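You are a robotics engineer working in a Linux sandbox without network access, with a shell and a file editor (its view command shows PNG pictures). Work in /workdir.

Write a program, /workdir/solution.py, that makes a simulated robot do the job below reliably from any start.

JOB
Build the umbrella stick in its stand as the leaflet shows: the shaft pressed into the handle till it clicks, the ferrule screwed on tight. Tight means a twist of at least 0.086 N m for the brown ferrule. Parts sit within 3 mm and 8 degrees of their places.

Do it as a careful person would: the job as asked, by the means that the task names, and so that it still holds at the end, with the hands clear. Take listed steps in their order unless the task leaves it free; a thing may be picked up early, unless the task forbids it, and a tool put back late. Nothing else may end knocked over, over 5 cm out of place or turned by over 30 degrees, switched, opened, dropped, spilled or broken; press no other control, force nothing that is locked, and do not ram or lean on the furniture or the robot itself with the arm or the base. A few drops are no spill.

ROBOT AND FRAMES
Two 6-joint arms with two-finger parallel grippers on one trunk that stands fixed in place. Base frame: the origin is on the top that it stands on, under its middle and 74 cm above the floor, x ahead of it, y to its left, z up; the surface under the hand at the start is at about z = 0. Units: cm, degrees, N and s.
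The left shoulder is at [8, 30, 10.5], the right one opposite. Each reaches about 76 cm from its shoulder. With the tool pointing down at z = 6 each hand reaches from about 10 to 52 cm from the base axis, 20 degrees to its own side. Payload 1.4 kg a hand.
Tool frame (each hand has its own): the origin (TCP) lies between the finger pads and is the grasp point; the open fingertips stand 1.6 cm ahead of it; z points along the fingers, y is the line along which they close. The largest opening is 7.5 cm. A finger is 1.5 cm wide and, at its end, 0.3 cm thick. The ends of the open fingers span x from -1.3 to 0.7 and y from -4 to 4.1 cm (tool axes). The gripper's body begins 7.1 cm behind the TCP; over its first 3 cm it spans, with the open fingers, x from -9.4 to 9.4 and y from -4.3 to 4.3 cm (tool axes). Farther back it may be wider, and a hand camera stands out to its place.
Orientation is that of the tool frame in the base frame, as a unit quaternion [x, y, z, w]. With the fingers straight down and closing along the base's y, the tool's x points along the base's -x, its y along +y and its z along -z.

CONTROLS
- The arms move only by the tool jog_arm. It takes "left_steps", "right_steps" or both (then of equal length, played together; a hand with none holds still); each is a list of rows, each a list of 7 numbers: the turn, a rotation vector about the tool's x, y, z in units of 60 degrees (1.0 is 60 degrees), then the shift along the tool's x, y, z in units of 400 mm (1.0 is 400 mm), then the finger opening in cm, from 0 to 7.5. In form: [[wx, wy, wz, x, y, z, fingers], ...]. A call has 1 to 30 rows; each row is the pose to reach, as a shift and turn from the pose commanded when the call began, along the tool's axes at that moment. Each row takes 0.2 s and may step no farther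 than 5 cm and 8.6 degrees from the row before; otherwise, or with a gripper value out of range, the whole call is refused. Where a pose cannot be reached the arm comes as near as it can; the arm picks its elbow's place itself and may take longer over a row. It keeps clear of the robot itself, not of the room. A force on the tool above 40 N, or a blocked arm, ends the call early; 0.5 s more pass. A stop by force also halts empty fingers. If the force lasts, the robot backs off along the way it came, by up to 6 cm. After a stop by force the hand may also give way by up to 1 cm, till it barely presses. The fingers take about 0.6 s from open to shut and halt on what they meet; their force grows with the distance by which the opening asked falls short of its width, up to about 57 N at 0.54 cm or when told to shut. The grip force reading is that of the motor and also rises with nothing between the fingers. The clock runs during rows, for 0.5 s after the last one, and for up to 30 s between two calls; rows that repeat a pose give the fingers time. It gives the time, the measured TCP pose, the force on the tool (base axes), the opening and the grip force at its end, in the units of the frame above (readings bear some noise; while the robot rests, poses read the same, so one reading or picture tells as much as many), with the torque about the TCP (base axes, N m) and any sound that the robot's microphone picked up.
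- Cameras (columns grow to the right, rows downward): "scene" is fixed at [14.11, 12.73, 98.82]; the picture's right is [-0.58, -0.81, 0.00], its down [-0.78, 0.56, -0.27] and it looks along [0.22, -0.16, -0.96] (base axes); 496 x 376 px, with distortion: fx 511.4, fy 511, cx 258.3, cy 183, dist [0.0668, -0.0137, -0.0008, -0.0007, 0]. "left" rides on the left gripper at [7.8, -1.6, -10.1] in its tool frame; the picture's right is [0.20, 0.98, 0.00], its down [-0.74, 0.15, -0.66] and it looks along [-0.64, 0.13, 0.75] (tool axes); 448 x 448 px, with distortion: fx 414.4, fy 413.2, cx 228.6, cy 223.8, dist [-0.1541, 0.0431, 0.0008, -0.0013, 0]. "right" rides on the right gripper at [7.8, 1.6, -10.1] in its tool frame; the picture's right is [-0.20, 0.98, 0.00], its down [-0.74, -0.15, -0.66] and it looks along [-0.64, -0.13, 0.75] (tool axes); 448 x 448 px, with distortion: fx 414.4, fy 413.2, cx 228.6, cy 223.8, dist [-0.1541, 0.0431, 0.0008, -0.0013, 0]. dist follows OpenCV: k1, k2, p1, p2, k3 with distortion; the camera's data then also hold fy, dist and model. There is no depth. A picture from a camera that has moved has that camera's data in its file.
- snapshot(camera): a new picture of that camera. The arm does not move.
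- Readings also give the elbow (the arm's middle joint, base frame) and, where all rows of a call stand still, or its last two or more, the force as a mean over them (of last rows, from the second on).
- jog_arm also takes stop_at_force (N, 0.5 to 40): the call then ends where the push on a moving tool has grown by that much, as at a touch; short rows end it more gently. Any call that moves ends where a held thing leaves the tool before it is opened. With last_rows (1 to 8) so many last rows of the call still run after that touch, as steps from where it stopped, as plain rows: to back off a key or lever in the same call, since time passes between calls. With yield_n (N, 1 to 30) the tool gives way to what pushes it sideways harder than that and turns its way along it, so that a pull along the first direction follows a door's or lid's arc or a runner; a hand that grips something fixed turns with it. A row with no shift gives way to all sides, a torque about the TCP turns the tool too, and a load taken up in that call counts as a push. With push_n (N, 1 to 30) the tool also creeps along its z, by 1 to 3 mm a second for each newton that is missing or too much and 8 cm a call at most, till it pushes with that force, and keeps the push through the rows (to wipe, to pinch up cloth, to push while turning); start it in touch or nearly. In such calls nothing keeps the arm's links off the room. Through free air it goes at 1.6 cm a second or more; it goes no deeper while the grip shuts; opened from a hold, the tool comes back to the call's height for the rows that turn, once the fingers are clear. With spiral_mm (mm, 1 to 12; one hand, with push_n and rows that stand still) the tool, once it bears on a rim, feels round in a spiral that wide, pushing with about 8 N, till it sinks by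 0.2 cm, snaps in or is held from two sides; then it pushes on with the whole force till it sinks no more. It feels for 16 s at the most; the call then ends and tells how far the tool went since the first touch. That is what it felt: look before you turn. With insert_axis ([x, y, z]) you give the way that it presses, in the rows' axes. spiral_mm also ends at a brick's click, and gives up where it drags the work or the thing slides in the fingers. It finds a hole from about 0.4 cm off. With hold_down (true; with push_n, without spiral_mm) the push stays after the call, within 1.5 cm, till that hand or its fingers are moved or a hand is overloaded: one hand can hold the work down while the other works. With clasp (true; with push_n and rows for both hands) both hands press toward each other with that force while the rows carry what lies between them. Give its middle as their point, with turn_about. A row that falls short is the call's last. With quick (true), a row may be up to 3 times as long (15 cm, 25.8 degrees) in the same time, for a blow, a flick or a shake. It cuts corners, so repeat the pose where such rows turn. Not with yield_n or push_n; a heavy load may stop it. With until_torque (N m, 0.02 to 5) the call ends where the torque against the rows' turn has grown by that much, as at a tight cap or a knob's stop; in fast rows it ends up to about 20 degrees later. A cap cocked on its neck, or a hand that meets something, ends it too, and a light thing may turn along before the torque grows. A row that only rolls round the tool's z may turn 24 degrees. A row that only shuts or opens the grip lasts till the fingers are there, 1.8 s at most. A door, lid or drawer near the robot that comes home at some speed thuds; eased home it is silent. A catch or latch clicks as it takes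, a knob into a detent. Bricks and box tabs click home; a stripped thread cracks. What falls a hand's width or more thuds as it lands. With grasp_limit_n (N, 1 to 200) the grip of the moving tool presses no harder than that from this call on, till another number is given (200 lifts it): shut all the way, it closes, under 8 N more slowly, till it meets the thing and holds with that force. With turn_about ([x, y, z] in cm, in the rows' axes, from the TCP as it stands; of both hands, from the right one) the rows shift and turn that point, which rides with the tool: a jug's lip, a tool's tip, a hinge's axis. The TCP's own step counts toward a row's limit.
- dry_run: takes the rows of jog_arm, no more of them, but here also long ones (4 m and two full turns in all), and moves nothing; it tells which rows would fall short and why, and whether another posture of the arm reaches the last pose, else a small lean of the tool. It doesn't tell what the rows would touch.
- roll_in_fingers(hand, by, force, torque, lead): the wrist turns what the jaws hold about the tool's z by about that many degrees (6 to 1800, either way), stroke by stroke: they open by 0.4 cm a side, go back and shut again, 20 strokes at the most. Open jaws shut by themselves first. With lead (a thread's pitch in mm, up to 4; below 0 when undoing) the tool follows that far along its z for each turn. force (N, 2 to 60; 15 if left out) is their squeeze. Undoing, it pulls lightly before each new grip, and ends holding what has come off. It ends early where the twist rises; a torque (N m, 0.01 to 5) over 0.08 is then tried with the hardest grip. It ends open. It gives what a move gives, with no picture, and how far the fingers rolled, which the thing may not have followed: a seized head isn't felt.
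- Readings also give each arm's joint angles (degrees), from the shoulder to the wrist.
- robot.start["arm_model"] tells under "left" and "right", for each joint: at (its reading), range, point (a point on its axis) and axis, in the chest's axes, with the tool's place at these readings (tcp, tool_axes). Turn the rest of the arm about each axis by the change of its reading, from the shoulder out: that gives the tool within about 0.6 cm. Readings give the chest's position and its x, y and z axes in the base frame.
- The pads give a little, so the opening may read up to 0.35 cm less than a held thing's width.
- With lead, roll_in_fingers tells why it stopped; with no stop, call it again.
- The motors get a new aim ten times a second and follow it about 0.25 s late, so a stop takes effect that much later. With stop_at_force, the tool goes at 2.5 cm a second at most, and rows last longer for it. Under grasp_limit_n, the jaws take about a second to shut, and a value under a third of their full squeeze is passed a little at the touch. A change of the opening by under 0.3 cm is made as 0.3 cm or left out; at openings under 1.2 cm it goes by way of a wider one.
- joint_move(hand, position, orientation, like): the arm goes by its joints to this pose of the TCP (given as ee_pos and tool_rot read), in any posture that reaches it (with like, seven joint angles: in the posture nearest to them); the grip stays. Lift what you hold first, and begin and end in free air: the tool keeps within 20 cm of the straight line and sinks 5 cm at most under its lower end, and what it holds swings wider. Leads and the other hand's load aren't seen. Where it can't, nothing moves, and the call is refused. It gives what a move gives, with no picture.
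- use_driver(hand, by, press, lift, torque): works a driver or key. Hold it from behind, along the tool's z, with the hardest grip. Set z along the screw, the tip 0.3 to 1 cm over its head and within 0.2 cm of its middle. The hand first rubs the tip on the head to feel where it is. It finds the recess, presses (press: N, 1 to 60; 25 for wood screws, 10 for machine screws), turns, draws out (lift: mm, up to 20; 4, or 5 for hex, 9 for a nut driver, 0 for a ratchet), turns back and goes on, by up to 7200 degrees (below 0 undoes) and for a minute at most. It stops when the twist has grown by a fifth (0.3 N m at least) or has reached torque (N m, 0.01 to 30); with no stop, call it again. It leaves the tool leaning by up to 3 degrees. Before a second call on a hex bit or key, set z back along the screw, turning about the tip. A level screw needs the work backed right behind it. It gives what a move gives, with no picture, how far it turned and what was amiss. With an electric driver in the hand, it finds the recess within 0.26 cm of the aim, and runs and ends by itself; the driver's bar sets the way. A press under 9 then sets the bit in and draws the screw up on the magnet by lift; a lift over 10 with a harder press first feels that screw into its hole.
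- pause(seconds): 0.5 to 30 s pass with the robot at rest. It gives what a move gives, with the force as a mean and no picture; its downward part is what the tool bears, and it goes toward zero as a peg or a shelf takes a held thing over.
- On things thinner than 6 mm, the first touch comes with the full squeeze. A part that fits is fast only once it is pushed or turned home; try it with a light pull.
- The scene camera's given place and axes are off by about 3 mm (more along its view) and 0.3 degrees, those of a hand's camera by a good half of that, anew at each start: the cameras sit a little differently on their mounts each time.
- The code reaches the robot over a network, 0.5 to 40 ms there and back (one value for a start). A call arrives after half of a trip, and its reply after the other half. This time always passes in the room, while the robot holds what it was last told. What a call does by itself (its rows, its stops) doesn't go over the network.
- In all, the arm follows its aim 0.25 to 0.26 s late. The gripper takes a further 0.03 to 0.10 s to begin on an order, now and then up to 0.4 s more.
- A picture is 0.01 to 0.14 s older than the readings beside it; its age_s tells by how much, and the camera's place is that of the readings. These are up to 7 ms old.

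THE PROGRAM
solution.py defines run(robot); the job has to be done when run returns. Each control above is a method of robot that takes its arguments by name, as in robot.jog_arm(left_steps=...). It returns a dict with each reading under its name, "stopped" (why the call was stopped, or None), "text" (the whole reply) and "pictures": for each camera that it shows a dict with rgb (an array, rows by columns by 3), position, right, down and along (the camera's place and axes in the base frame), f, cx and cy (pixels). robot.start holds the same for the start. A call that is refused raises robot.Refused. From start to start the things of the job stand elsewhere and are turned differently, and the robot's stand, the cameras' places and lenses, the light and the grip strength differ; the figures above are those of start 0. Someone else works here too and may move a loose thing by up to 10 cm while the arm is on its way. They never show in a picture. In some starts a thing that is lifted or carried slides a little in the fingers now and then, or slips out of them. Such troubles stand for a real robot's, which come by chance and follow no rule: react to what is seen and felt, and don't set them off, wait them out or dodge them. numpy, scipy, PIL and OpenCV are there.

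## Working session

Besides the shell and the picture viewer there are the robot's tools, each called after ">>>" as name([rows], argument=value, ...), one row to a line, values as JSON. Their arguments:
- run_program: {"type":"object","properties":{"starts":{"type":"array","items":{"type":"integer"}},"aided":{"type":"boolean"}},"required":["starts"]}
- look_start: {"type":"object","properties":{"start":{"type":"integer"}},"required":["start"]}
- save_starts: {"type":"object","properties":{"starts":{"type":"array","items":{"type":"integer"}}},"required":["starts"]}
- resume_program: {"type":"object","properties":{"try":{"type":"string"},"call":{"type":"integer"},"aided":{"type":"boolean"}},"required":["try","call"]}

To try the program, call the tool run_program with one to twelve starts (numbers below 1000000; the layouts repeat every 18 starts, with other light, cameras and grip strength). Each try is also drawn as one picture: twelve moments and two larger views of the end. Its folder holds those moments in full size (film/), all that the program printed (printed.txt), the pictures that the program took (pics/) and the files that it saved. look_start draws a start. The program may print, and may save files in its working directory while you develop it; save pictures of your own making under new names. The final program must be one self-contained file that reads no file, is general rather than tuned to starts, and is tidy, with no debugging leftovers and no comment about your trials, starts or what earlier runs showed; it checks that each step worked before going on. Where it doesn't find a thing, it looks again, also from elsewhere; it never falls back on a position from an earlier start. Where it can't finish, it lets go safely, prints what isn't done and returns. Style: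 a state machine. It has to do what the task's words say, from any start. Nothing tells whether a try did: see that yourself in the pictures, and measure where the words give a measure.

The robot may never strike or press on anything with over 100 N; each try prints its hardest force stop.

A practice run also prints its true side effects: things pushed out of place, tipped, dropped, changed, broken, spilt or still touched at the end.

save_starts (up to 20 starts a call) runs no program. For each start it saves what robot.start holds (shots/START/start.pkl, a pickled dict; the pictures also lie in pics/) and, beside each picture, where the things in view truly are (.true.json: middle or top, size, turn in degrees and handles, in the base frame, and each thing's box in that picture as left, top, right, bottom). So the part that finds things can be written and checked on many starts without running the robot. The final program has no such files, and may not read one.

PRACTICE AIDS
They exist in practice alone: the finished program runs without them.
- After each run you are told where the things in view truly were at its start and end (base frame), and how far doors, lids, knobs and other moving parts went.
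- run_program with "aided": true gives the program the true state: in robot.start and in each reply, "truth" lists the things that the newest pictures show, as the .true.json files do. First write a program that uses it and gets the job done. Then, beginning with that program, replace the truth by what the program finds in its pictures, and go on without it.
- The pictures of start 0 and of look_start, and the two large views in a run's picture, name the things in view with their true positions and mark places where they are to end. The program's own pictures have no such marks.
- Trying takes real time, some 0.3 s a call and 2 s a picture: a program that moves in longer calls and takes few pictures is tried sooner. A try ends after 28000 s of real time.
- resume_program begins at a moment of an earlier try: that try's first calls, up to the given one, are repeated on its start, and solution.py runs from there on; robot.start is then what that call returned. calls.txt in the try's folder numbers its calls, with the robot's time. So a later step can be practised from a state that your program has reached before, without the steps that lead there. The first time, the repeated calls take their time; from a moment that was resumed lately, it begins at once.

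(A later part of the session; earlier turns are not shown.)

```bash
cd /workdir; ls; wc -l src/*.py; pgrep -af top
```

```text
dev
pics
runs
shots
solution.py
src
start0
v
   240 src/a_base.py
   125 src/b_shapes.py
   346 src/c_motion.py
   121 src/d_calib.py
   130 src/e_fit.py
   266 src/f_find.py
   343 src/g_bench.py
   170 src/h_plan.py
   522 src/i_job.py
    60 src/y_debug.py
  2323 total
10006 sh -c while true; do date +%T; top -bn1 | sed -n "3,4p;8,15p"; sleep 120; done
```

```bash
cd /workdir; cat src/a_base.py src/b_shapes.py
```

```text
"""Builds the umbrella stick in its stand.

Lengths are in cm and angles in degrees. A pose is a 4 x 4 matrix; a part's own frame lies in the
middle of its foot, with z up its axis.
"""
import collections
import enum
import functools
import itertools
import time, pickle  #DBG

import cv2
import numpy as np
from scipy.spatial.transform import Rotation

rad, deg = np.radians, np.degrees
norm = np.linalg.norm
UP = np.array([0.0, 0.0, 1.0])


class Trouble(Exception):
    """A step did not work; the state machine decides what to try next."""


# ---------------------------------------------------------------------------------- geometry

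def unit(v):
    v = np.asarray(v, float)
    return v / np.maximum(norm(v, axis=-1, keepdims=True), 1e-12)


def spin(axis, angle):
    """Rotation matrices about the x (0), y (1) or z (2) axis."""
    angle = rad(np.asarray(angle, float))
    i, j = (axis + 1) % 3, (axis + 2) % 3
    m = np.zeros(angle.shape + (3, 3))
    m[..., axis, axis] = 1
    m[..., i, i] = m[..., j, j] = np.cos(angle)
    m[..., j, i] = np.sin(angle)
    m[..., i, j] = -m[..., j, i]
    return m


def turn(vector):
    return cv2.Rodrigues(rad(np.asarray(vector, float)))[0]


def turn_of(matrix):
    return deg(Rotation.from_matrix(matrix).as_rotvec())


def angle_between(a, b):
    return deg(np.arctan2(norm(np.cross(a, b)), np.dot(a, b)))


def swing(a, b):
    """The shortest rotation that takes direction a to direction b."""
    axis = np.cross(a, b)
    if norm(axis) < 1e-9:
        axis = np.cross(a, [0.6, 0.8, 0.0])
    return turn(unit(axis) * angle_between(a, b))


def heading(v):
    return deg(np.arctan2(v[1], v[0]))


def wrap(angle, period=360.0):
    return (angle + period / 2) % period - period / 2


def pose(position=(0, 0, 0), rotation=np.eye(3)):
    m = np.eye(4)
    m[:3, :3], m[:3, 3] = rotation, position
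    return m


def inverse(m):
    return pose(-m[:3, :3].T @ m[:3, 3], m[:3, :3].T)


def carry(m, points):
    return np.asarray(points, float) @ m[:3, :3].T + m[:3, 3]


def moved(m, shift=(0, 0, 0), rotation=np.eye(3), about=None):
    """The pose after a turn about a point (its own origin by default) and a shift, in base axes."""
    about = m[:3, 3] if about is None else about
    return pose(about + rotation @ (m[:3, 3] - about) + shift, rotation @ m[:3, :3])


def blend(a, b, share):
    return moved(a, (b[:3, 3] - a[:3, 3]) * share, turn(turn_of(b[:3, :3] @ a[:3, :3].T) * share))


def leaning(azimuth, lean):
    """Tool axes with the fingers leaning from straight down toward an azimuth, closing level."""
    return spin(2, azimuth) @ spin(1, 180 - lean)


# -------------------------------------------------------------------------------- kinematics

SHOULDER, UPPER_ARM, FOREARM, WRIST, HAND = 2.0, 26.4, (-6.0, 0.0, 24.5), 7.4, (4.4, 0.0, 16.62)
FLEX = np.array([0.0, 0.045, 0.09, 0.3, 1.1, 0.0])      # degrees per N m of the arm's own weight
PLAY = np.array([0.16, 0.05, 0.04, 0.055, 0.08, 0.1])   # between motor and link, either way


class Chain:
    """One arm's joints; the motors' angles differ from the links' by offsets and by flex."""

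    def __init__(self, hand, start):
        model = start["arm_model"][hand]
        self.side = 1 if hand == "right" else -1
        self.base = np.round(np.add(start["chest position"], [*model["point"][0][:2], 0]), 1)
        self.low, self.high = np.delete(np.array(model["range"]), 2, 0).T
        self.offset, self.footing = np.zeros(6), np.eye(3)

    def frames(self, q):
        """Tool poses, joint pivots and joint axes for link angles (..., 6)."""
        q, s = np.asarray(q, float), self.side
        r1 = self.footing @ spin(2, s * q[..., 0])
        r2 = r1 @ spin(1, q[..., 1])
        r3 = r2 @ spin(1, q[..., 2])
        r4 = r3 @ spin(1, q[..., 3])
        r6 = r4 @ spin(0, s * (q[..., 4] - 90)) @ spin(2, s * q[..., 5])
        p2 = self.base + r1[..., 0] * SHOULDER
        p3 = p2 + r2[..., 2] * UPPER_ARM
        p4 = p3 + r3 @ FOREARM
        p5 = p4 + r4[..., 2] * WRIST
        tool = np.zeros(q.shape[:-1] + (4, 4))
        tool[..., :3, :3], tool[..., :3, 3], tool[..., 3, 3] = r6, p5 + r6 @ HAND, 1
        pivots = np.stack([self.base + 0 * p2, p2, p3, p4, p5, p5], -2)
        axes = np.stack([s * r1[..., 2], r1[..., 1], r1[..., 1], r1[..., 1], s * r4[..., 0], s * r6[..., 2]], -2)
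        return tool, pivots, axes

    def twists(self, q, point):
        """Shift of a point of the hand, and the hand's turn, per degree of each joint (6 x 6)."""
        _, pivots, axes = self.frames(q)
        return np.vstack([rad(np.cross(axes, point - pivots)).T, axes.T])

    def solve(self, tool):
        """Link angles for a tool pose, or None if it is too far away."""
        w = (tool[:3, 3] - tool[:3, :3] @ HAND - self.base) @ self.footing
        m = spin(2, -heading(w)) @ self.footing.T @ tool[:3, :3]
        pitch = wrap(deg(np.arctan2(m[0, 2], m[2, 2])) - 130) + 130
        x = np.hypot(w[0], w[1]) - SHOULDER - WRIST * np.sin(rad(pitch))
        z = w[2] - WRIST * np.cos(rad(pitch))
        length = norm(FOREARM)
        cosine = (x * x + z * z - UPPER_ARM ** 2 - length ** 2) / (2 * UPPER_ARM * length)
        if abs(cosine) > 1:
            return None
        bend = np.arccos(cosine)
        q2 = deg(np.arctan2(x, z) - np.arctan2(length * np.sin(bend), UPPER_ARM + length * cosine))
        q3 = deg(bend - np.arctan2(FOREARM[0], FOREARM[2]))
        q5 = 90 - self.side * deg(np.arcsin(np.clip(m[1, 2], -1, 1)))
        return np.array([self.side * heading(w), q2, q3, pitch - q2 - q3, q5, self.side * heading(m[1, 1::-1])])

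    def sag(self, q):
        tool, p, axes = self.frames(q)
        weights = np.array([0.0, 1.3, 1.0, 0.45, 0.4, 0.6]) * 0.0981
        centres = np.array([p[0], (p[1] + p[2]) / 2, (p[2] + p[3]) / 2, 0.4 * p[3] + 0.6 * p[4], p[4],
                            p[4] + 7 * tool[:3, 2]])
        levers = np.array([weights[j:] @ (centres[j:] - p[j]) for j in range(6)])
        return FLEX * np.sum(axes * np.cross(levers, -UP), 1)

    def links(self, motors):
        return motors + self.offset + self.sag(motors)

    def tool(self, motors):
        return self.frames(self.links(motors))[0]

    def motors(self, tool, margin=2.0):
        """Motor angles for a true tool pose, or None if it is out of reach."""
        q = self.solve(tool)
        if q is None:
            return None
        q = q - self.offset - self.sag(q - self.offset)
        return q if self.room(q) >= margin else None

    def room(self, q):
        """How far the joints are from their limits and the elbow from being straight."""
        return min((q - self.low).min(), (self.high - q).min(), q[2] - 12)


# ----------------------------------------------------------------------------------- cameras

class View:
    """A picture with its lens and the pose of its camera."""

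    def __init__(self, picture):
        self.rgb = np.ascontiguousarray(picture["rgb"], np.uint8)
        self.height, self.width = self.rgb.shape[:2]
        self.focal = np.array([picture["f"], picture.get("fy", picture["f"])])
        self.centre = np.array([picture["cx"], picture["cy"]]) - 0.5
        self.lens = np.array(picture.get("dist", np.zeros(5)), float)
        axes = np.array([picture["right"], picture["down"], picture["along"]]).T
        self.pose = pose(picture["position"], Rotation.from_matrix(axes).as_matrix())
        self.arm, self.tools, self.openings = None, {}, {}
        self.tint = np.zeros(3)

    def correct(self, change):
        """Shifts and turns the camera, and with it the hand that it rides on."""
        before, self.pose = self.pose, moved(self.pose, change[:3], turn(change[3:]))
        if self.arm:
            self.tools[self.arm.hand] = self.pose @ inverse(before) @ self.tools[self.arm.hand]

    @property
    def eye(self):
        return self.pose[:3, 3]

    def project(self, points):
        p = (np.asarray(points, float) - self.eye) @ self.pose[:3, :3]
        depth = np.maximum(p[..., 2], 0.01)
        x, y = np.clip(p[..., 0] / depth, -1.2, 1.2), np.clip(p[..., 1] / depth, -1.2, 1.2)
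        k1, k2, p1, p2, k3 = self.lens
        r = x * x + y * y
        gain = 1 + r * (k1 + r * (k2 + r * k3))
        bent = [x * gain + 2 * p1 * x * y + p2 * (r + 2 * x * x), y * gain + p1 * (r + 2 * y * y) + 2 * p2 * x * y]
        return np.stack(bent, -1) * self.focal + self.centre

    def rays(self, pixels):
        """Unit directions of pixels in the camera's own axes."""
        matrix = np.array([[self.focal[0], 0, self.centre[0]], [0, self.focal[1], self.centre[1]], [0, 0, 1]])
        flat = cv2.undistortPoints(np.asarray(pixels, float).reshape(-1, 1, 2), matrix, self.lens)[:, 0]
        return unit(np.c_[flat, np.ones(len(flat))])

    def on_level(self, pixels, z):
        rays = self.rays(pixels) @ self.pose[:3, :3].T
        return self.eye + rays * ((z - self.eye[2]) / np.minimum(rays[:, 2], -1e-3))[:, None]

    def inside(self, pixels, border=3):
        return np.all((pixels >= border) & (pixels <= np.array([self.width, self.height]) - 1 - border), -1)


def sample(image, pixels):
    """Bilinear values of an image at pixels (..., 2)."""
    flat = np.asarray(pixels, np.float32).reshape(-1, 2)
    grid = np.resize(flat, (len(flat) // 1024 + 1, 1024, 2)) if len(flat) else np.zeros((1, 1024, 2), np.float32)
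    values = cv2.remap(image, grid, None, cv2.INTER_LINEAR, borderMode=cv2.BORDER_REPLICATE)
    return values.reshape((-1,) + image.shape[2:])[:len(flat)].reshape(np.shape(pixels)[:-1] + image.shape[2:])


# ------------------------------------------------------------------------------------ shapes

def circle(radius, z, corners=32):
    angles = np.arange(corners) * 2 * np.pi / corners
    return np.c_[radius * np.cos(angles), radius * np.sin(angles), np.full(corners, z)]


def oblong(half_x, half_y, z, rounding=0.0, corners=4):
    """A level rectangle with rounded corners."""
    per = corners // 4
    angles = rad(np.repeat([0, 90, 180, 270], per) + np.tile(np.linspace(0, 90, per) if per > 1 else 45, 4))
    signs = np.repeat([(1, 1), (-1, 1), (-1, -1), (1, -1)], per, 0)
    flat = signs * (half_x - rounding, half_y - rounding) + rounding * np.c_[np.cos(angles), np.sin(angles)]
    return np.c_[flat, np.full(corners, z)]


def lathe(*profile, corners=32):
    """A round solid; its profile of (radius, height) runs outward, up and inward again."""
    return np.array([circle(radius, z, corners) for radius, z in profile])


def crown(radius, *heights):
    """The profile of two flanges on a hub, with a groove between them."""
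    radii = 0.685, radius, radius, 0.85, 0.85, radius, radius, 0.685
    return zip(radii, np.repeat(heights, (2, 2, 2, 1, 1)))


def block(half_x, half_y, bottom, top):
    return np.array([oblong(0, 0, bottom), oblong(half_x, half_y, bottom), oblong(half_x, half_y, top), oblong(0, 0, top)])


def blocked(eye, points, quads):
    """Which points lie hidden from the eye behind one of some flat four-sided faces."""
    corners, sights = quads - eye, points - eye
    normals = np.cross(corners[:, 2] - corners[:, 0], corners[:, 3] - corners[:, 1])
    heights = np.sum(normals * corners.mean(1), 1)
    front = heights < -1e-9
    corners, normals, heights = corners[front], normals[front], heights[front]
    hit = sights @ normals.T * (1 - 0.06 / norm(sights, axis=1, keepdims=True)) < heights
    for k in range(4):
        hit &= sights @ np.cross(corners[:, k - 1], corners[:, k]).T <= 1e-9
    return hit.any(1)


class Shape:
    """A surface made of lofts; a loft is a closed run of rings (rings, corners, 3)."""

    def __init__(self, *lofts):
        self.lofts, quads, edges = lofts, [], []
        for a in lofts:
            b, d = np.roll(a, -1, 1), np.roll(a, -1, 0)
            c = np.roll(b, -1, 0)
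            normals = unit(np.cross(c - a, d - b))
            quads.append(np.stack([a, b, c, d], 2).reshape(-1, 4, 3))
            edges.append(np.stack([a, b, normals, np.roll(normals, 1, 0)], 2).reshape(-1, 4, 3))
            edges.append(np.stack([a, d, normals, np.roll(normals, 1, 1)], 2).reshape(-1, 4, 3))
        quads, edges = np.concatenate(quads), np.concatenate(edges)
        self.quads = quads[norm(np.cross(quads[:, 2] - quads[:, 0], quads[:, 3] - quads[:, 1]), axis=1) > 1e-6]
        self.edges = edges[(norm(edges[:, 1] - edges[:, 0], axis=1) > 1e-6) & (norm(edges[:, 2:], axis=2).min(1) > 0.5)]
        self.points = self.quads.reshape(-1, 3)
        self.height = self.points[:, 2].max()
        self.radius = norm(self.points[:, :2], axis=1).max()
        self.middle = UP * self.height / 2
        size = max(self.radius, 0.6)
        self.balls = np.array([(0, 0, z, size) for z in np.linspace(0, self.height, int(self.height / size) + 3)[1:-1]])

    def outline(self, eye, spacing):
        """Points on the rims and creases that show from an eye, their tangents, and their outward directions."""
        a, b, one, two = self.edges.transpose(1, 0, 2)
        facing = np.sum(one * (eye - a), 1) > 0, np.sum(two * (eye - a), 1) > 0
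        rim = facing[0] != facing[1]
        chosen = np.flatnonzero(rim | facing[0] & (np.sum(one * two, 1) < 0.77))
        lengths = norm(np.cross((b - a)[chosen], unit(eye - a[chosen])), axis=1)
        ends = np.cumsum(lengths)
        marks = np.linspace(0, ends[-1], int(np.clip(ends[-1] / spacing, 24, 500)), endpoint=False) + 1e-4
        k = np.searchsorted(ends, marks)
        share, k = ((ends[k] - marks) / lengths[k])[:, None], chosen[k]
        points, outward = a[k] + share * (b - a)[k], unit(one[k] + two[k])
        seen = ~blocked(eye, points + 0.02 * outward, self.quads)
        return points[seen], unit(b - a)[k][seen], outward[seen], rim[k][seen]

    def skin(self, eye, count):
        """Points spread over the surface that shows from an eye."""
        q, random = self.quads, np.random.default_rng(0)
        areas = np.maximum(np.sum(np.cross(q[:, 2] - q[:, 0], q[:, 3] - q[:, 1]) * unit(eye - q[:, 0]), 1), 0)
        q = q[np.searchsorted(np.cumsum(areas), (np.arange(count) + 0.5) / count * areas.sum())]
        u, v = random.random((2, count, 1))
        points = (1 - v) * (q[:, 0] + u * (q[:, 1] - q[:, 0])) + v * (q[:, 3] + u * (q[:, 2] - q[:, 3]))
        return points[~blocked(eye, points, self.quads)]


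@functools.lru_cache(None)
def finger_quads(opening, margin):
    """The faces of a gripper's fingers and body in its tool frame, a little too large."""
    rings = [oblong((front - back) / 2 + margin, thick / 2 + margin, z) + [(front + back) / 2, (opening + thick) / 2, 0]
             for z, back, front, thick in ((-7.2, -9.4, 0.9, 2.6), (-5.5, -9.0, 0.9, 2.5), (-3.9, -5.6, 0.8, 1.85),
                                           (0.1, -1.8, 0.7, 0.55), (1.6 + margin, -0.45, 0.7, 0.3))]
    finger = np.array([rings[0].mean(0) + 0 * rings[0], *rings, rings[-1].mean(0) + 0 * rings[0]])
    other = (finger * [1, -1, 1])[:, ::-1]
    return Shape(finger, other, block(5.2, 4.4, -10, -6.9) - [4.3, 0, 0], block(3, 3, -20, -10) - [4.4, 0, 0]).quads


SHAPES = {
    "stand": Shape(block(4.2, 5.0, 0, 0.8),
                   np.array([oblong(h, h, z) for h, z in ((2.34, 0.8), (2.34, 3.25), (1.73, 3.25), (1.55, 2.95), (1.55, 0.8))])),
    "board": Shape(block(10, 6.25, 0, 0.9)),
    "holder": Shape(lathe((0, 0), (1.2, 0), (1.2, 3.0), (0, 3.0))),
    "handle": Shape(np.array([oblong(0, 0, 0, 0, 32), oblong(1.3, 1.3, 0, 0.65, 32), oblong(1.5, 1.5, 0.4, 0.75, 32),
                              oblong(1.5, 1.5, 5.0, 0.75, 32), oblong(1.35, 1.35, 5.6, 0.7, 32),
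                              circle(0.42, 5.6), circle(0.42, 2.6), circle(0, 2.6)])),
    "shaft": Shape(lathe((0, 0), (0.385, 0), (0.385, 13.4), (0.29, 13.4), (0.29, 17.5), (0, 17.5), corners=24)),
    "cup": Shape(lathe((0.43, 0), (1.3, 0), (1.62, 0.36), (1.84, 0.68), (1.9, 0.9), (1.9, 1.8), (1.68, 1.8), (1.68, 1.0),
                       (1.2, 0.27), (0.43, 0.27))),
    "spring": Shape(lathe((0, 0), (0.6, 0), (0.6, 2.6), (0, 2.6))),
    "runner": Shape(lathe((0.44, 0), (0.68, 0), (0.68, 0.15), (0.54, 0.45), (0.54, 1.3), (0.685, 1.57),
                          *crown(1.11, 3.45, 3.67, 3.9, 4.23, 4.4), (0.44, 4.4))),
    "sleeve": Shape(lathe((0.44, 0), (0.68, 0), (0.68, 2.2), (0.44, 2.2))),
    "notch": Shape(lathe((0.32, 0), (0.685, 0), *crown(1.17, 0.5, 0.71, 0.935, 1.2, 1.3), (0.32, 1.3))),
    "washer": Shape(lathe((0.33, 0), (1.4, 0), (1.4, 0.3), (0.33, 0.3))),
    "rosette": Shape(lathe((0.33, 0), (1.86, 0), (1.86, 0.3), (0.33, 0.3))),
    "cap": Shape(lathe((0.32, 0), (1.6, 0), (1.6, 0.36), (1.42, 0.58), (1.15, 0.71), (0.8, 0.8), (0.32, 0.84))),
    "ferrule": Shape(lathe((0, 0), (0.795, 0), (0.795, 1.8), (0.66, 2.8), (0.5, 3.6), (0.4, 3.8), (0, 3.8))),
}
```

```bash
cd /workdir; kill 10006; cat src/c_motion.py
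```

```text
# ------------------------------------------------------------------------------ arms in motion

OPEN = 7.5
TRAVEL_FLOOR = 6.0
FRICTION = np.array([0.35, 1.0, 0.85, 1.0, 0.65, 0.7])        # degrees that a moving joint trails its aim
STIFFNESS = np.array([1.4, 1.4, 1.4, 0.16, 0.16, 0.16])       # N m per degree between aim and joint
BREAKAWAY = np.array([0.55, 1.45, 1.2, 1.3, 0.9, 1.05])       # smallest pulse that moves a resting joint

FINGER_BALLS = np.array([(x, radius, z, radius) for z, radius, xs in (
    (1.38, 0.22, (-0.35, 0.1, 0.5)), (0.7, 0.27, (-0.9, -0.25, 0.45)), (0.0, 0.33, (-1.5, -0.6, 0.4)),
    (-1.0, 0.5, (-2.3, -1.0, 0.25)), (-2.2, 0.7, (-3.2, -1.6, 0.0)), (-3.6, 0.95, (-4.4, -2.3, -0.2)),
    (-5.8, 1.3, (-8.3, -6.3, -4.3, -2.3, -0.5))) for x in xs])
BODY_BALLS = np.array(
    [(x, y, -8.0, 1.25) for x in (-8.6, -6.5, -4.4, -2.3, -0.3) for y in (-3.2, -1.1, 1.1, 3.2)]
    + [(-4.4, 0, z, 3.2) for z in (-11, -14, -17, -20)] + [(-8.3, 0, -9.8, 1.7), (-8.4, 0, -16.6, 3.4)])
CAMERA_BALLS = np.array([(x, 0.2 * x, -12 + 0.08 * x, 0.8) for x in (0, 1.7, 3.4, 5.1, 6.8)]
                        + [(8.7, 1.8, -11.1, 1.6)])


class Arm:
    """What is known of one arm: its readings, its aim, its friction and what it holds."""

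    def __init__(self, hand, start):
        self.hand = hand
        self.chain, self.nominal = Chain(hand, start), Chain(hand, start)
        self.slack = np.zeros(6)
        self.lag = np.array([-FRICTION, FRICTION])
        self.pulse = np.array([BREAKAWAY, BREAKAWAY])
        self.grip = OPEN
        self.load = None
        self.q = None
        self.read(start)
        self.aim = self.q.copy()
        self.mount = inverse(self.nominal.frames(self.q)[0]) @ View(start["pictures"][hand]).pose

    def read(self, reply):
        """Takes the motor angles from a reply, sharpened by the finer readings of the tool's pose."""
        q = np.delete(np.array(reply[self.hand + "_joint angles"], float), 2)
        tool = self.nominal.frames(q)[0]
        rotation = Rotation.from_quat(reply[self.hand + "_tool_rot"]).as_matrix()
        miss = np.r_[reply[self.hand + "_ee_pos"] - tool[:3, 3], turn_of(rotation @ tool[:3, :3].T), np.zeros(6)]
        weight = 1 / np.repeat([0.008, 0.06, 0.035, 0.035], 3)
        system = np.vstack([self.nominal.twists(q, tool[:3, 3]), np.eye(6)])
        q += np.linalg.lstsq(system * weight[:, None], miss * weight, rcond=None)[0]
        if self.q is not None:
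            self.slack = np.clip(self.slack - (q - self.q), -PLAY, PLAY)
        self.q = q
        self.opening = reply[self.hand + "_grip_width"]
        self.force, self.torque = (np.array(reply[self.hand + key], float) for key in ("_force", "_torque"))

    @property
    def links(self):
        return self.chain.links(self.q) + self.slack

    @property
    def tool(self):
        return self.chain.frames(self.links)[0]

    @property
    def rest(self):
        """The aim, relative to the joints, at which friction holds them best."""
        return self.lag.mean(0)

    def rows(self, aims, grips):
        start = inverse(self.chain.frames(self.aim)[0])
        steps = [start @ tool for tool in self.chain.frames(np.array(aims))[0]]
        return [[*map(float, turn_of(s[:3, :3]) / 60), *map(float, s[:3, 3] / 40), float(grip)]
                for s, grip in zip(steps, grips)]

    def balls(self, motors, opening=None, load=True):
        """Centres (n, m, 3) and radii (m) of balls that cover the arm; the finger balls come first."""
        motors = np.atleast_2d(motors)
        tools, p, _ = self.chain.frames(motors + self.chain.links(motors[0]) - motors[0])
        finger = FINGER_BALLS + [0, (self.opening if opening is None else opening) / 2, 0, 0]
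        local = [finger, finger * [1, -1, 1, 1], BODY_BALLS, CAMERA_BALLS * [1, self.chain.side, 1, 1]]
        if load and self.load is not None:
            covering = self.load.shape.balls
            local.append(np.c_[carry(self.load.place, covering[:, :3]), covering[:, 3]])
        local = np.vstack(local)
        centres = local[:, :3] @ tools[:, :3, :3].transpose(0, 2, 1) + tools[:, None, :3, 3]
        links = [p[:, j] + share * (p[:, j + 1] - p[:, j]) for j in (1, 2) for share in (0.25, 0.5, 0.75, 1.0)]
        return np.concatenate([centres, np.stack(links, 1)], 1), np.r_[local[:, 3], 4.5, 4.5, 4.5, 6, 4.5, 4.5, 4.5, 4.5]


def prism(place, half=(0.0, 0.0), radius=0.0, top=0.0):
    """An upright obstacle: a rectangle with rounded corners that reaches up to a height."""
    return [place[0, 3], place[1, 3], *unit(place[:2, 0] + 1e-9), *half, radius, top]


def prism_distance(points, prisms):
    """Distances (..., k) of points from upright obstacles; below zero inside."""
    x, y, c, s, half_x, half_y, radius, top = np.asarray(prisms, float).T
    dx, dy = points[..., :1] - x, points[..., 1:2] - y
    u, v = abs(c * dx + s * dy) - half_x, abs(c * dy - s * dx) - half_y
    side = np.hypot(np.maximum(u, 0), np.maximum(v, 0)) + np.minimum(np.maximum(u, v), 0) - radius
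    over = points[..., 2:] - top
    return np.hypot(np.maximum(side, 0), np.maximum(over, 0)) + np.minimum(np.maximum(side, over), 0)


class Rig:
    """Both arms, moved through a room whose obstacles are known."""

    def __init__(self, robot):
        self.robot = robot
        self.left, self.right = self.arms = [Arm(hand, robot.start) for hand in ("left", "right")]
        self.obstacles = {"robot": [prism(pose(), radius=6, top=8), prism(pose(), radius=3, top=100)]
                          + [prism(pose(arm.chain.base), radius=5.0, top=15) for arm in self.arms]
                          + [prism(pose(arm.chain.base), (3.8, 10), top=0.6) for arm in self.arms]}
        self.wall, self.scene_error = None, np.eye(4)
        self.heard, self.tints, self.spacing = "", {}, 2.0
        self.random = np.random.default_rng(0)

    def other(self, arm):
        return self.right if arm is self.left else self.left

    # -- talking to the robot

    def take(self, reply):
        for arm in self.arms:
            arm.read(reply)
        self.heard += " ".join(line for line in reply["text"].splitlines() if "sound" in line or "heard" in line)
        self.note(reply)  #DBG
        return reply

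    def send(self, arm, aims, grips=None, **options):
        """Plays a list of motor aims, one row each."""
        grips = [arm.grip] * len(aims) if grips is None else grips
        rows = []
        for before, aim, grip in zip([arm.aim, *aims], aims, grips):
            a, b = arm.chain.frames([before, aim])[0]
            pieces = int(max(norm(b[:3, 3] - a[:3, 3]) / 4.7, norm(turn_of(b[:3, :3] @ a[:3, :3].T)) / 8.2)) + 1
            rows += [(between, grip) for between in np.linspace(before, aim, pieces + 1)[1:]]
        aims, grips = zip(*rows)
        for first in range(0, len(aims), 30):
            part = slice(first, first + 30)
            try:
                reply = self.robot.jog_arm(**{arm.hand + "_steps": arm.rows(aims[part], grips[part])}, **options)
            except self.robot.Refused as refusal:
                raise Trouble(f"a move was refused: {refusal}")
            self.take(reply)
            arm.aim, arm.grip = np.array(aims[part][-1]), grips[part][-1]
            AIMS[self.calls] = arm.hand, arm.aim.copy(), options  #DBG
            if reply["stopped"] or "out of reach" in reply["text"]:
                self.spacing += 0.8 * ("other arm" in reply["text"])
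                self.regain(arm)
                raise Trouble(f"a move ended early: {reply['stopped'] or 'out of reach'}")

    def regain(self, arm):
        """After a move that ended early, makes the aim known again by setting it to where the arm is."""
        arm.aim = arm.q.copy()
        tool = arm.nominal.frames(arm.aim)[0]
        try:
            self.take(self.robot.joint_move(hand=arm.hand, position=tool[:3, 3].tolist(),
                                            orientation=Rotation.from_matrix(tool[:3, :3]).as_quat().tolist()))
        except self.robot.Refused:
            pass

    def snapshot(self, arm=None):
        camera = arm.hand if arm else "scene"
        reply = self.robot.snapshot(camera=camera)
        self.truth = reply.get("truth")  #DBG
        picture = reply["pictures"][camera]
        view = View(picture)
        view.arm, view.tint = arm, self.tints.get(camera, view.tint)
        view.tools = {a.hand: a.tool for a in self.arms}
        view.openings = {a.hand: a.opening for a in self.arms}
        if arm:
            view.motors, view.slack = arm.q.copy(), arm.slack.copy()
            view.pose = arm.tool @ arm.mount
        else:
            view.pose = self.scene_error @ view.pose
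        self.keep(view, picture)  #DBG
        return view

    # -- moving against friction

    def follow(self, arm, path, speed=2.0, learn=True, **options):
        """Runs along a path of motor angles at `speed` cm a row, with the aim ahead by each joint's friction."""
        path = np.vstack([arm.q, path])
        dense = np.vstack([np.linspace(a, b, int(abs(b - a).max()) + 2) for a, b in zip(path, path[1:])])
        changes = np.diff(arm.chain.frames(dense)[0], axis=0)
        steps = np.max([norm(changes[:, :3, 3], axis=1), 0.55 * deg(norm(changes[:, :3, :3], axis=(1, 2))) / np.sqrt(2),
                        0.5 * norm(np.diff(dense, axis=0), axis=1)], 0)
        length = np.r_[0, np.cumsum(steps)]
        count = int(length[-1] / speed) + 3
        pace = np.minimum(np.minimum(np.arange(count), np.arange(count)[::-1] * 0.7) + 0.6, 2.0)
        while length[-1] * pace.max() / pace.sum() > speed * 1.1:
            pace = np.insert(pace, pace.argmax(), pace.max())
        marks = np.r_[0, np.cumsum(pace)] / pace.sum() * length[-1]
        points = np.array([np.interp(marks, length, joint) for joint in dense.T]).T
        drift, aims, furthest = np.zeros(6), [], points[0]
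        for point in points[1:]:
            drift = np.where(abs(point - furthest) > 0.12, np.sign(point - furthest), drift)
            furthest = np.where((point - furthest) * drift > 0, point, furthest)
            aims.append(point + np.select([drift < 0, drift > 0], arm.lag, arm.rest))
        self.send(arm, aims + aims[-1:], **options)
        if learn:
            for j in np.flatnonzero(abs(points[-1] - points[max(-6, -len(points))]) > 1.0):
                way = int(drift[j] > 0)
                trailing = np.clip((arm.aim[j] - arm.q[j]) * drift[j], -0.3, 2.0) * drift[j]
                arm.lag[way, j] += 0.25 * (trailing - arm.lag[way, j])

    def straight(self, arm, goal, start=None):
        """Motor angles along the straight line to a tool pose, or None if some lie out of reach."""
        start = arm.chain.tool(arm.q) if start is None else start
        count = int(max(norm(goal[:3, 3] - start[:3, 3]), norm(turn_of(goal[:3, :3] @ start[:3, :3].T)) / 5)) + 1
        path = [arm.chain.motors(blend(start, goal, (k + 1) / count), 0.3) for k in range(count)]
        return None if any(q is None for q in path) else np.array(path)

    def slide(self, arm, goal, speed=0.8, **options):
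        path = self.straight(arm, goal)
        if path is None:
            raise Trouble("a straight move is out of reach")
        self.follow(arm, path, speed, **options)

    def nudge(self, arm, change):
        """Moves resting joints by fractions of a degree: a short pulse of the aim breaks them loose."""
        way, joints = (change > 0).astype(int), np.arange(6)
        size, before, slack = np.minimum(abs(change), 0.6), arm.q, arm.slack
        kick = np.sign(change) * (arm.pulse[way, joints] + 1.3 * size)
        landing = before + arm.rest + change
        self.send(arm, [np.where(size > 0, landing + kick - np.sign(change) * size, landing), landing])
        gone = (arm.q - before) * np.sign(change)
        arm.slack = np.where(abs(arm.q - before) > 0.15, -0.3 * PLAY * np.sign(arm.q - before), slack)
        NUDGES.append((arm.hand, before, change, kick, arm.rest, arm.q - before))  #DBG
        adjust = np.select([gone < 0.35 * abs(change), gone > 1.5 * abs(change) + 0.05], [0.14, -0.2], 0.0)
        arm.pulse[way, joints] = np.clip(arm.pulse[way, joints] + adjust * (size > 0), 0.4 * BREAKAWAY, 1.8 * BREAKAWAY)

    def settle(self, arm, goal, point=(0, 0, 0), within=(0.1, 0.1, 1.5, 2.0), course=UP, tries=12):
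        """Nudges the tool until a point of it lies as at the goal pose. Returns the miss in tolerances.

        `within` allows a miss beside a course, in height, in tilt and in heading.
        """
        gauge = np.diag(1 / np.repeat(within, (2, 1, 2, 1)))
        gauge[:2, 2] = -course[:2] / course[2] / within[0]
        ease = np.array([0.12, 0.2, 0.25, 0.5, 0.6, 0.7])
        for attempt in range(tries + 1):
            tool = arm.tool
            miss = gauge @ np.r_[carry(goal, point) - carry(tool, point), turn_of(goal[:3, :3] @ tool[:3, :3].T)]
            worst = max(norm(miss[:2]), abs(miss[2]), norm(miss[3:5]), abs(miss[5]))
            if worst <= 1 or attempt == tries:
                self.log("settle", attempt, worst.round(1)) if worst > 1 or attempt > 7 else None  #DBG
                return worst
            system = gauge @ arm.chain.twists(arm.links, carry(tool, point))
            change = np.zeros(6)
            for count in range(1, 7):
                options = []
                for joints in map(list, itertools.combinations(range(6), count)):
                    a = system[:, joints]
                    step = np.linalg.solve(a.T @ a + np.diag(0.01 / ease[joints] ** 2), a.T @ miss)
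                    options.append((norm(miss - a @ step) + 0.1 * norm(step / ease[joints]), joints, step))
                cost, joints, step = min(options, key=lambda option: option[0])
                if norm(miss - system[:, joints] @ step) < 0.7 or count == 6:
                    change[joints] = step
                    break
            if abs(change).max() > 1.2:
                self.follow(arm, [arm.q + change], 0.5)
            else:
                self.nudge(arm, change)

    def set_grip(self, arm, opening, **options):
        self.send(arm, [arm.q + arm.rest] * 3, [opening] * 3, **options)

    def squeeze(self, arm, newtons):
        self.set_grip(arm, 0.0, grasp_limit_n=newtons)
        self.set_grip(arm, 0.0)

    def clicked(self):
        return "snap" in self.heard or "click" in self.heard

    # -- keeping clear

    def gaps(self, arm, motors, skip=(), opening=None, load=True, partner=None):
        """For each set of motor angles: the arm's smallest gap to anything else, and its height over the table."""
        centres, radii = arm.balls(motors, opening, load)
        prisms = [p for name, group in self.obstacles.items() if name not in skip for p in group]
        reach = prism_distance(centres, prisms)
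        reach[:, -8:, 2:4] = np.inf
        gaps = reach.min(-1)
        if self.wall is not None:
            frame, half_width = self.wall
            local = carry(inverse(frame), centres)
            gaps = np.minimum(gaps, np.maximum(local[..., 2], abs(local[..., 0]) - half_width))
        other = self.other(arm)
        theirs, their_radii = other.balls(other.q if partner is None else partner)
        squares = (centres ** 2).sum(-1)[..., None] + (theirs[0] ** 2).sum(-1) - 2 * centres @ theirs[0].T
        between = np.sqrt(np.maximum(squares, 0)) - radii[:, None] - their_radii
        wrist = arm.chain.frames(np.atleast_2d(motors))[1]
        unfolded = norm(wrist[:, 4] - wrist[:, 1], axis=1) - 17.5
        return (np.min([(gaps - radii).min(1), between.min((1, 2)) - self.spacing, unfolded], 0),
                (centres[..., 2] - radii).min(1))

    def clearance(self, arm, motors, floor=0.0, **options):
        gaps, heights = self.gaps(arm, motors, **options)
        return min(gaps.min(), heights.min() - floor)

    def route(self, arm, goal, margin=2.0):
        """A path of motor angles to the goal that keeps clear of everything, or None."""
        ends = np.array(self.gaps(arm, [arm.q, goal]))[..., None]

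        def free(a, b):
            line = np.linspace(a, b, int(abs(b - a).max() / 1.5) + 2)
            away = np.array([abs(line - end).max(1) for end in (arm.q, goal)])
            need = np.minimum([[margin], [TRAVEL_FLOOR + margin]], (ends - 0.3 + [[[0.08]], [[0.15]]] * away).min(1))
            return np.all(np.array(self.gaps(arm, line)) >= need)

        if free(arm.q, goal):
            return [goal]
        low, high = arm.chain.low + 3, arm.chain.high - 3
        trees = [[[arm.q]], [[goal]]]
        for attempt in range(400):
            mine, theirs = trees[attempt % 2], trees[1 - attempt % 2]
            branch = mine[0 if attempt < 40 else self.random.integers(len(mine))]
            share = self.random.uniform(0, 0.6)
            point = branch[-1] + share * (theirs[0][0] - branch[-1])
            point += self.random.normal(size=6) * [10, 14, 14, 14, 4, 4] * self.random.uniform(0.4, 1.4) + [0, -10, 3, -3, 0, 0]
            point = np.clip(point, low, high)
            if not free(branch[-1], point):
                continue
            mine.append(branch + [point])
            for end in sorted(theirs, key=lambda b: abs(b[-1] - point).max())[:3]:
                if free(point, end[-1]):
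                    path = mine[-1] + end[::-1] if attempt % 2 == 0 else end + mine[-1][::-1]
                    for _ in range(3):
                        for k in range(1, len(path) - 1):
                            nearer = 0.65 * path[k] + 0.175 * (path[k - 1] + path[k + 1])
                            if free(path[k - 1], nearer) and free(nearer, path[k + 1]):
                                path[k] = nearer
                    return path[1:]
        return None

    def travel(self, arm, goal):
        """Goes through free air to a set of motor angles; if the robot refuses one way, takes a wider one."""
        for margin in (2.0, 3.5, 5.0):
            path = None if goal is None else self.route(arm, goal, margin) or self.route(arm, goal, 1.0)
            if path is None:
                break
            try:
                return self.follow(arm, path, 3.2) if abs(goal - arm.q).max() > 1 else None
            except Trouble as trouble:
                self.log("TRAVEL", trouble, np.array(path))  #DBG
                if "reach" not in str(trouble):
                    raise
        raise Trouble("there is no free way for the arm")
```

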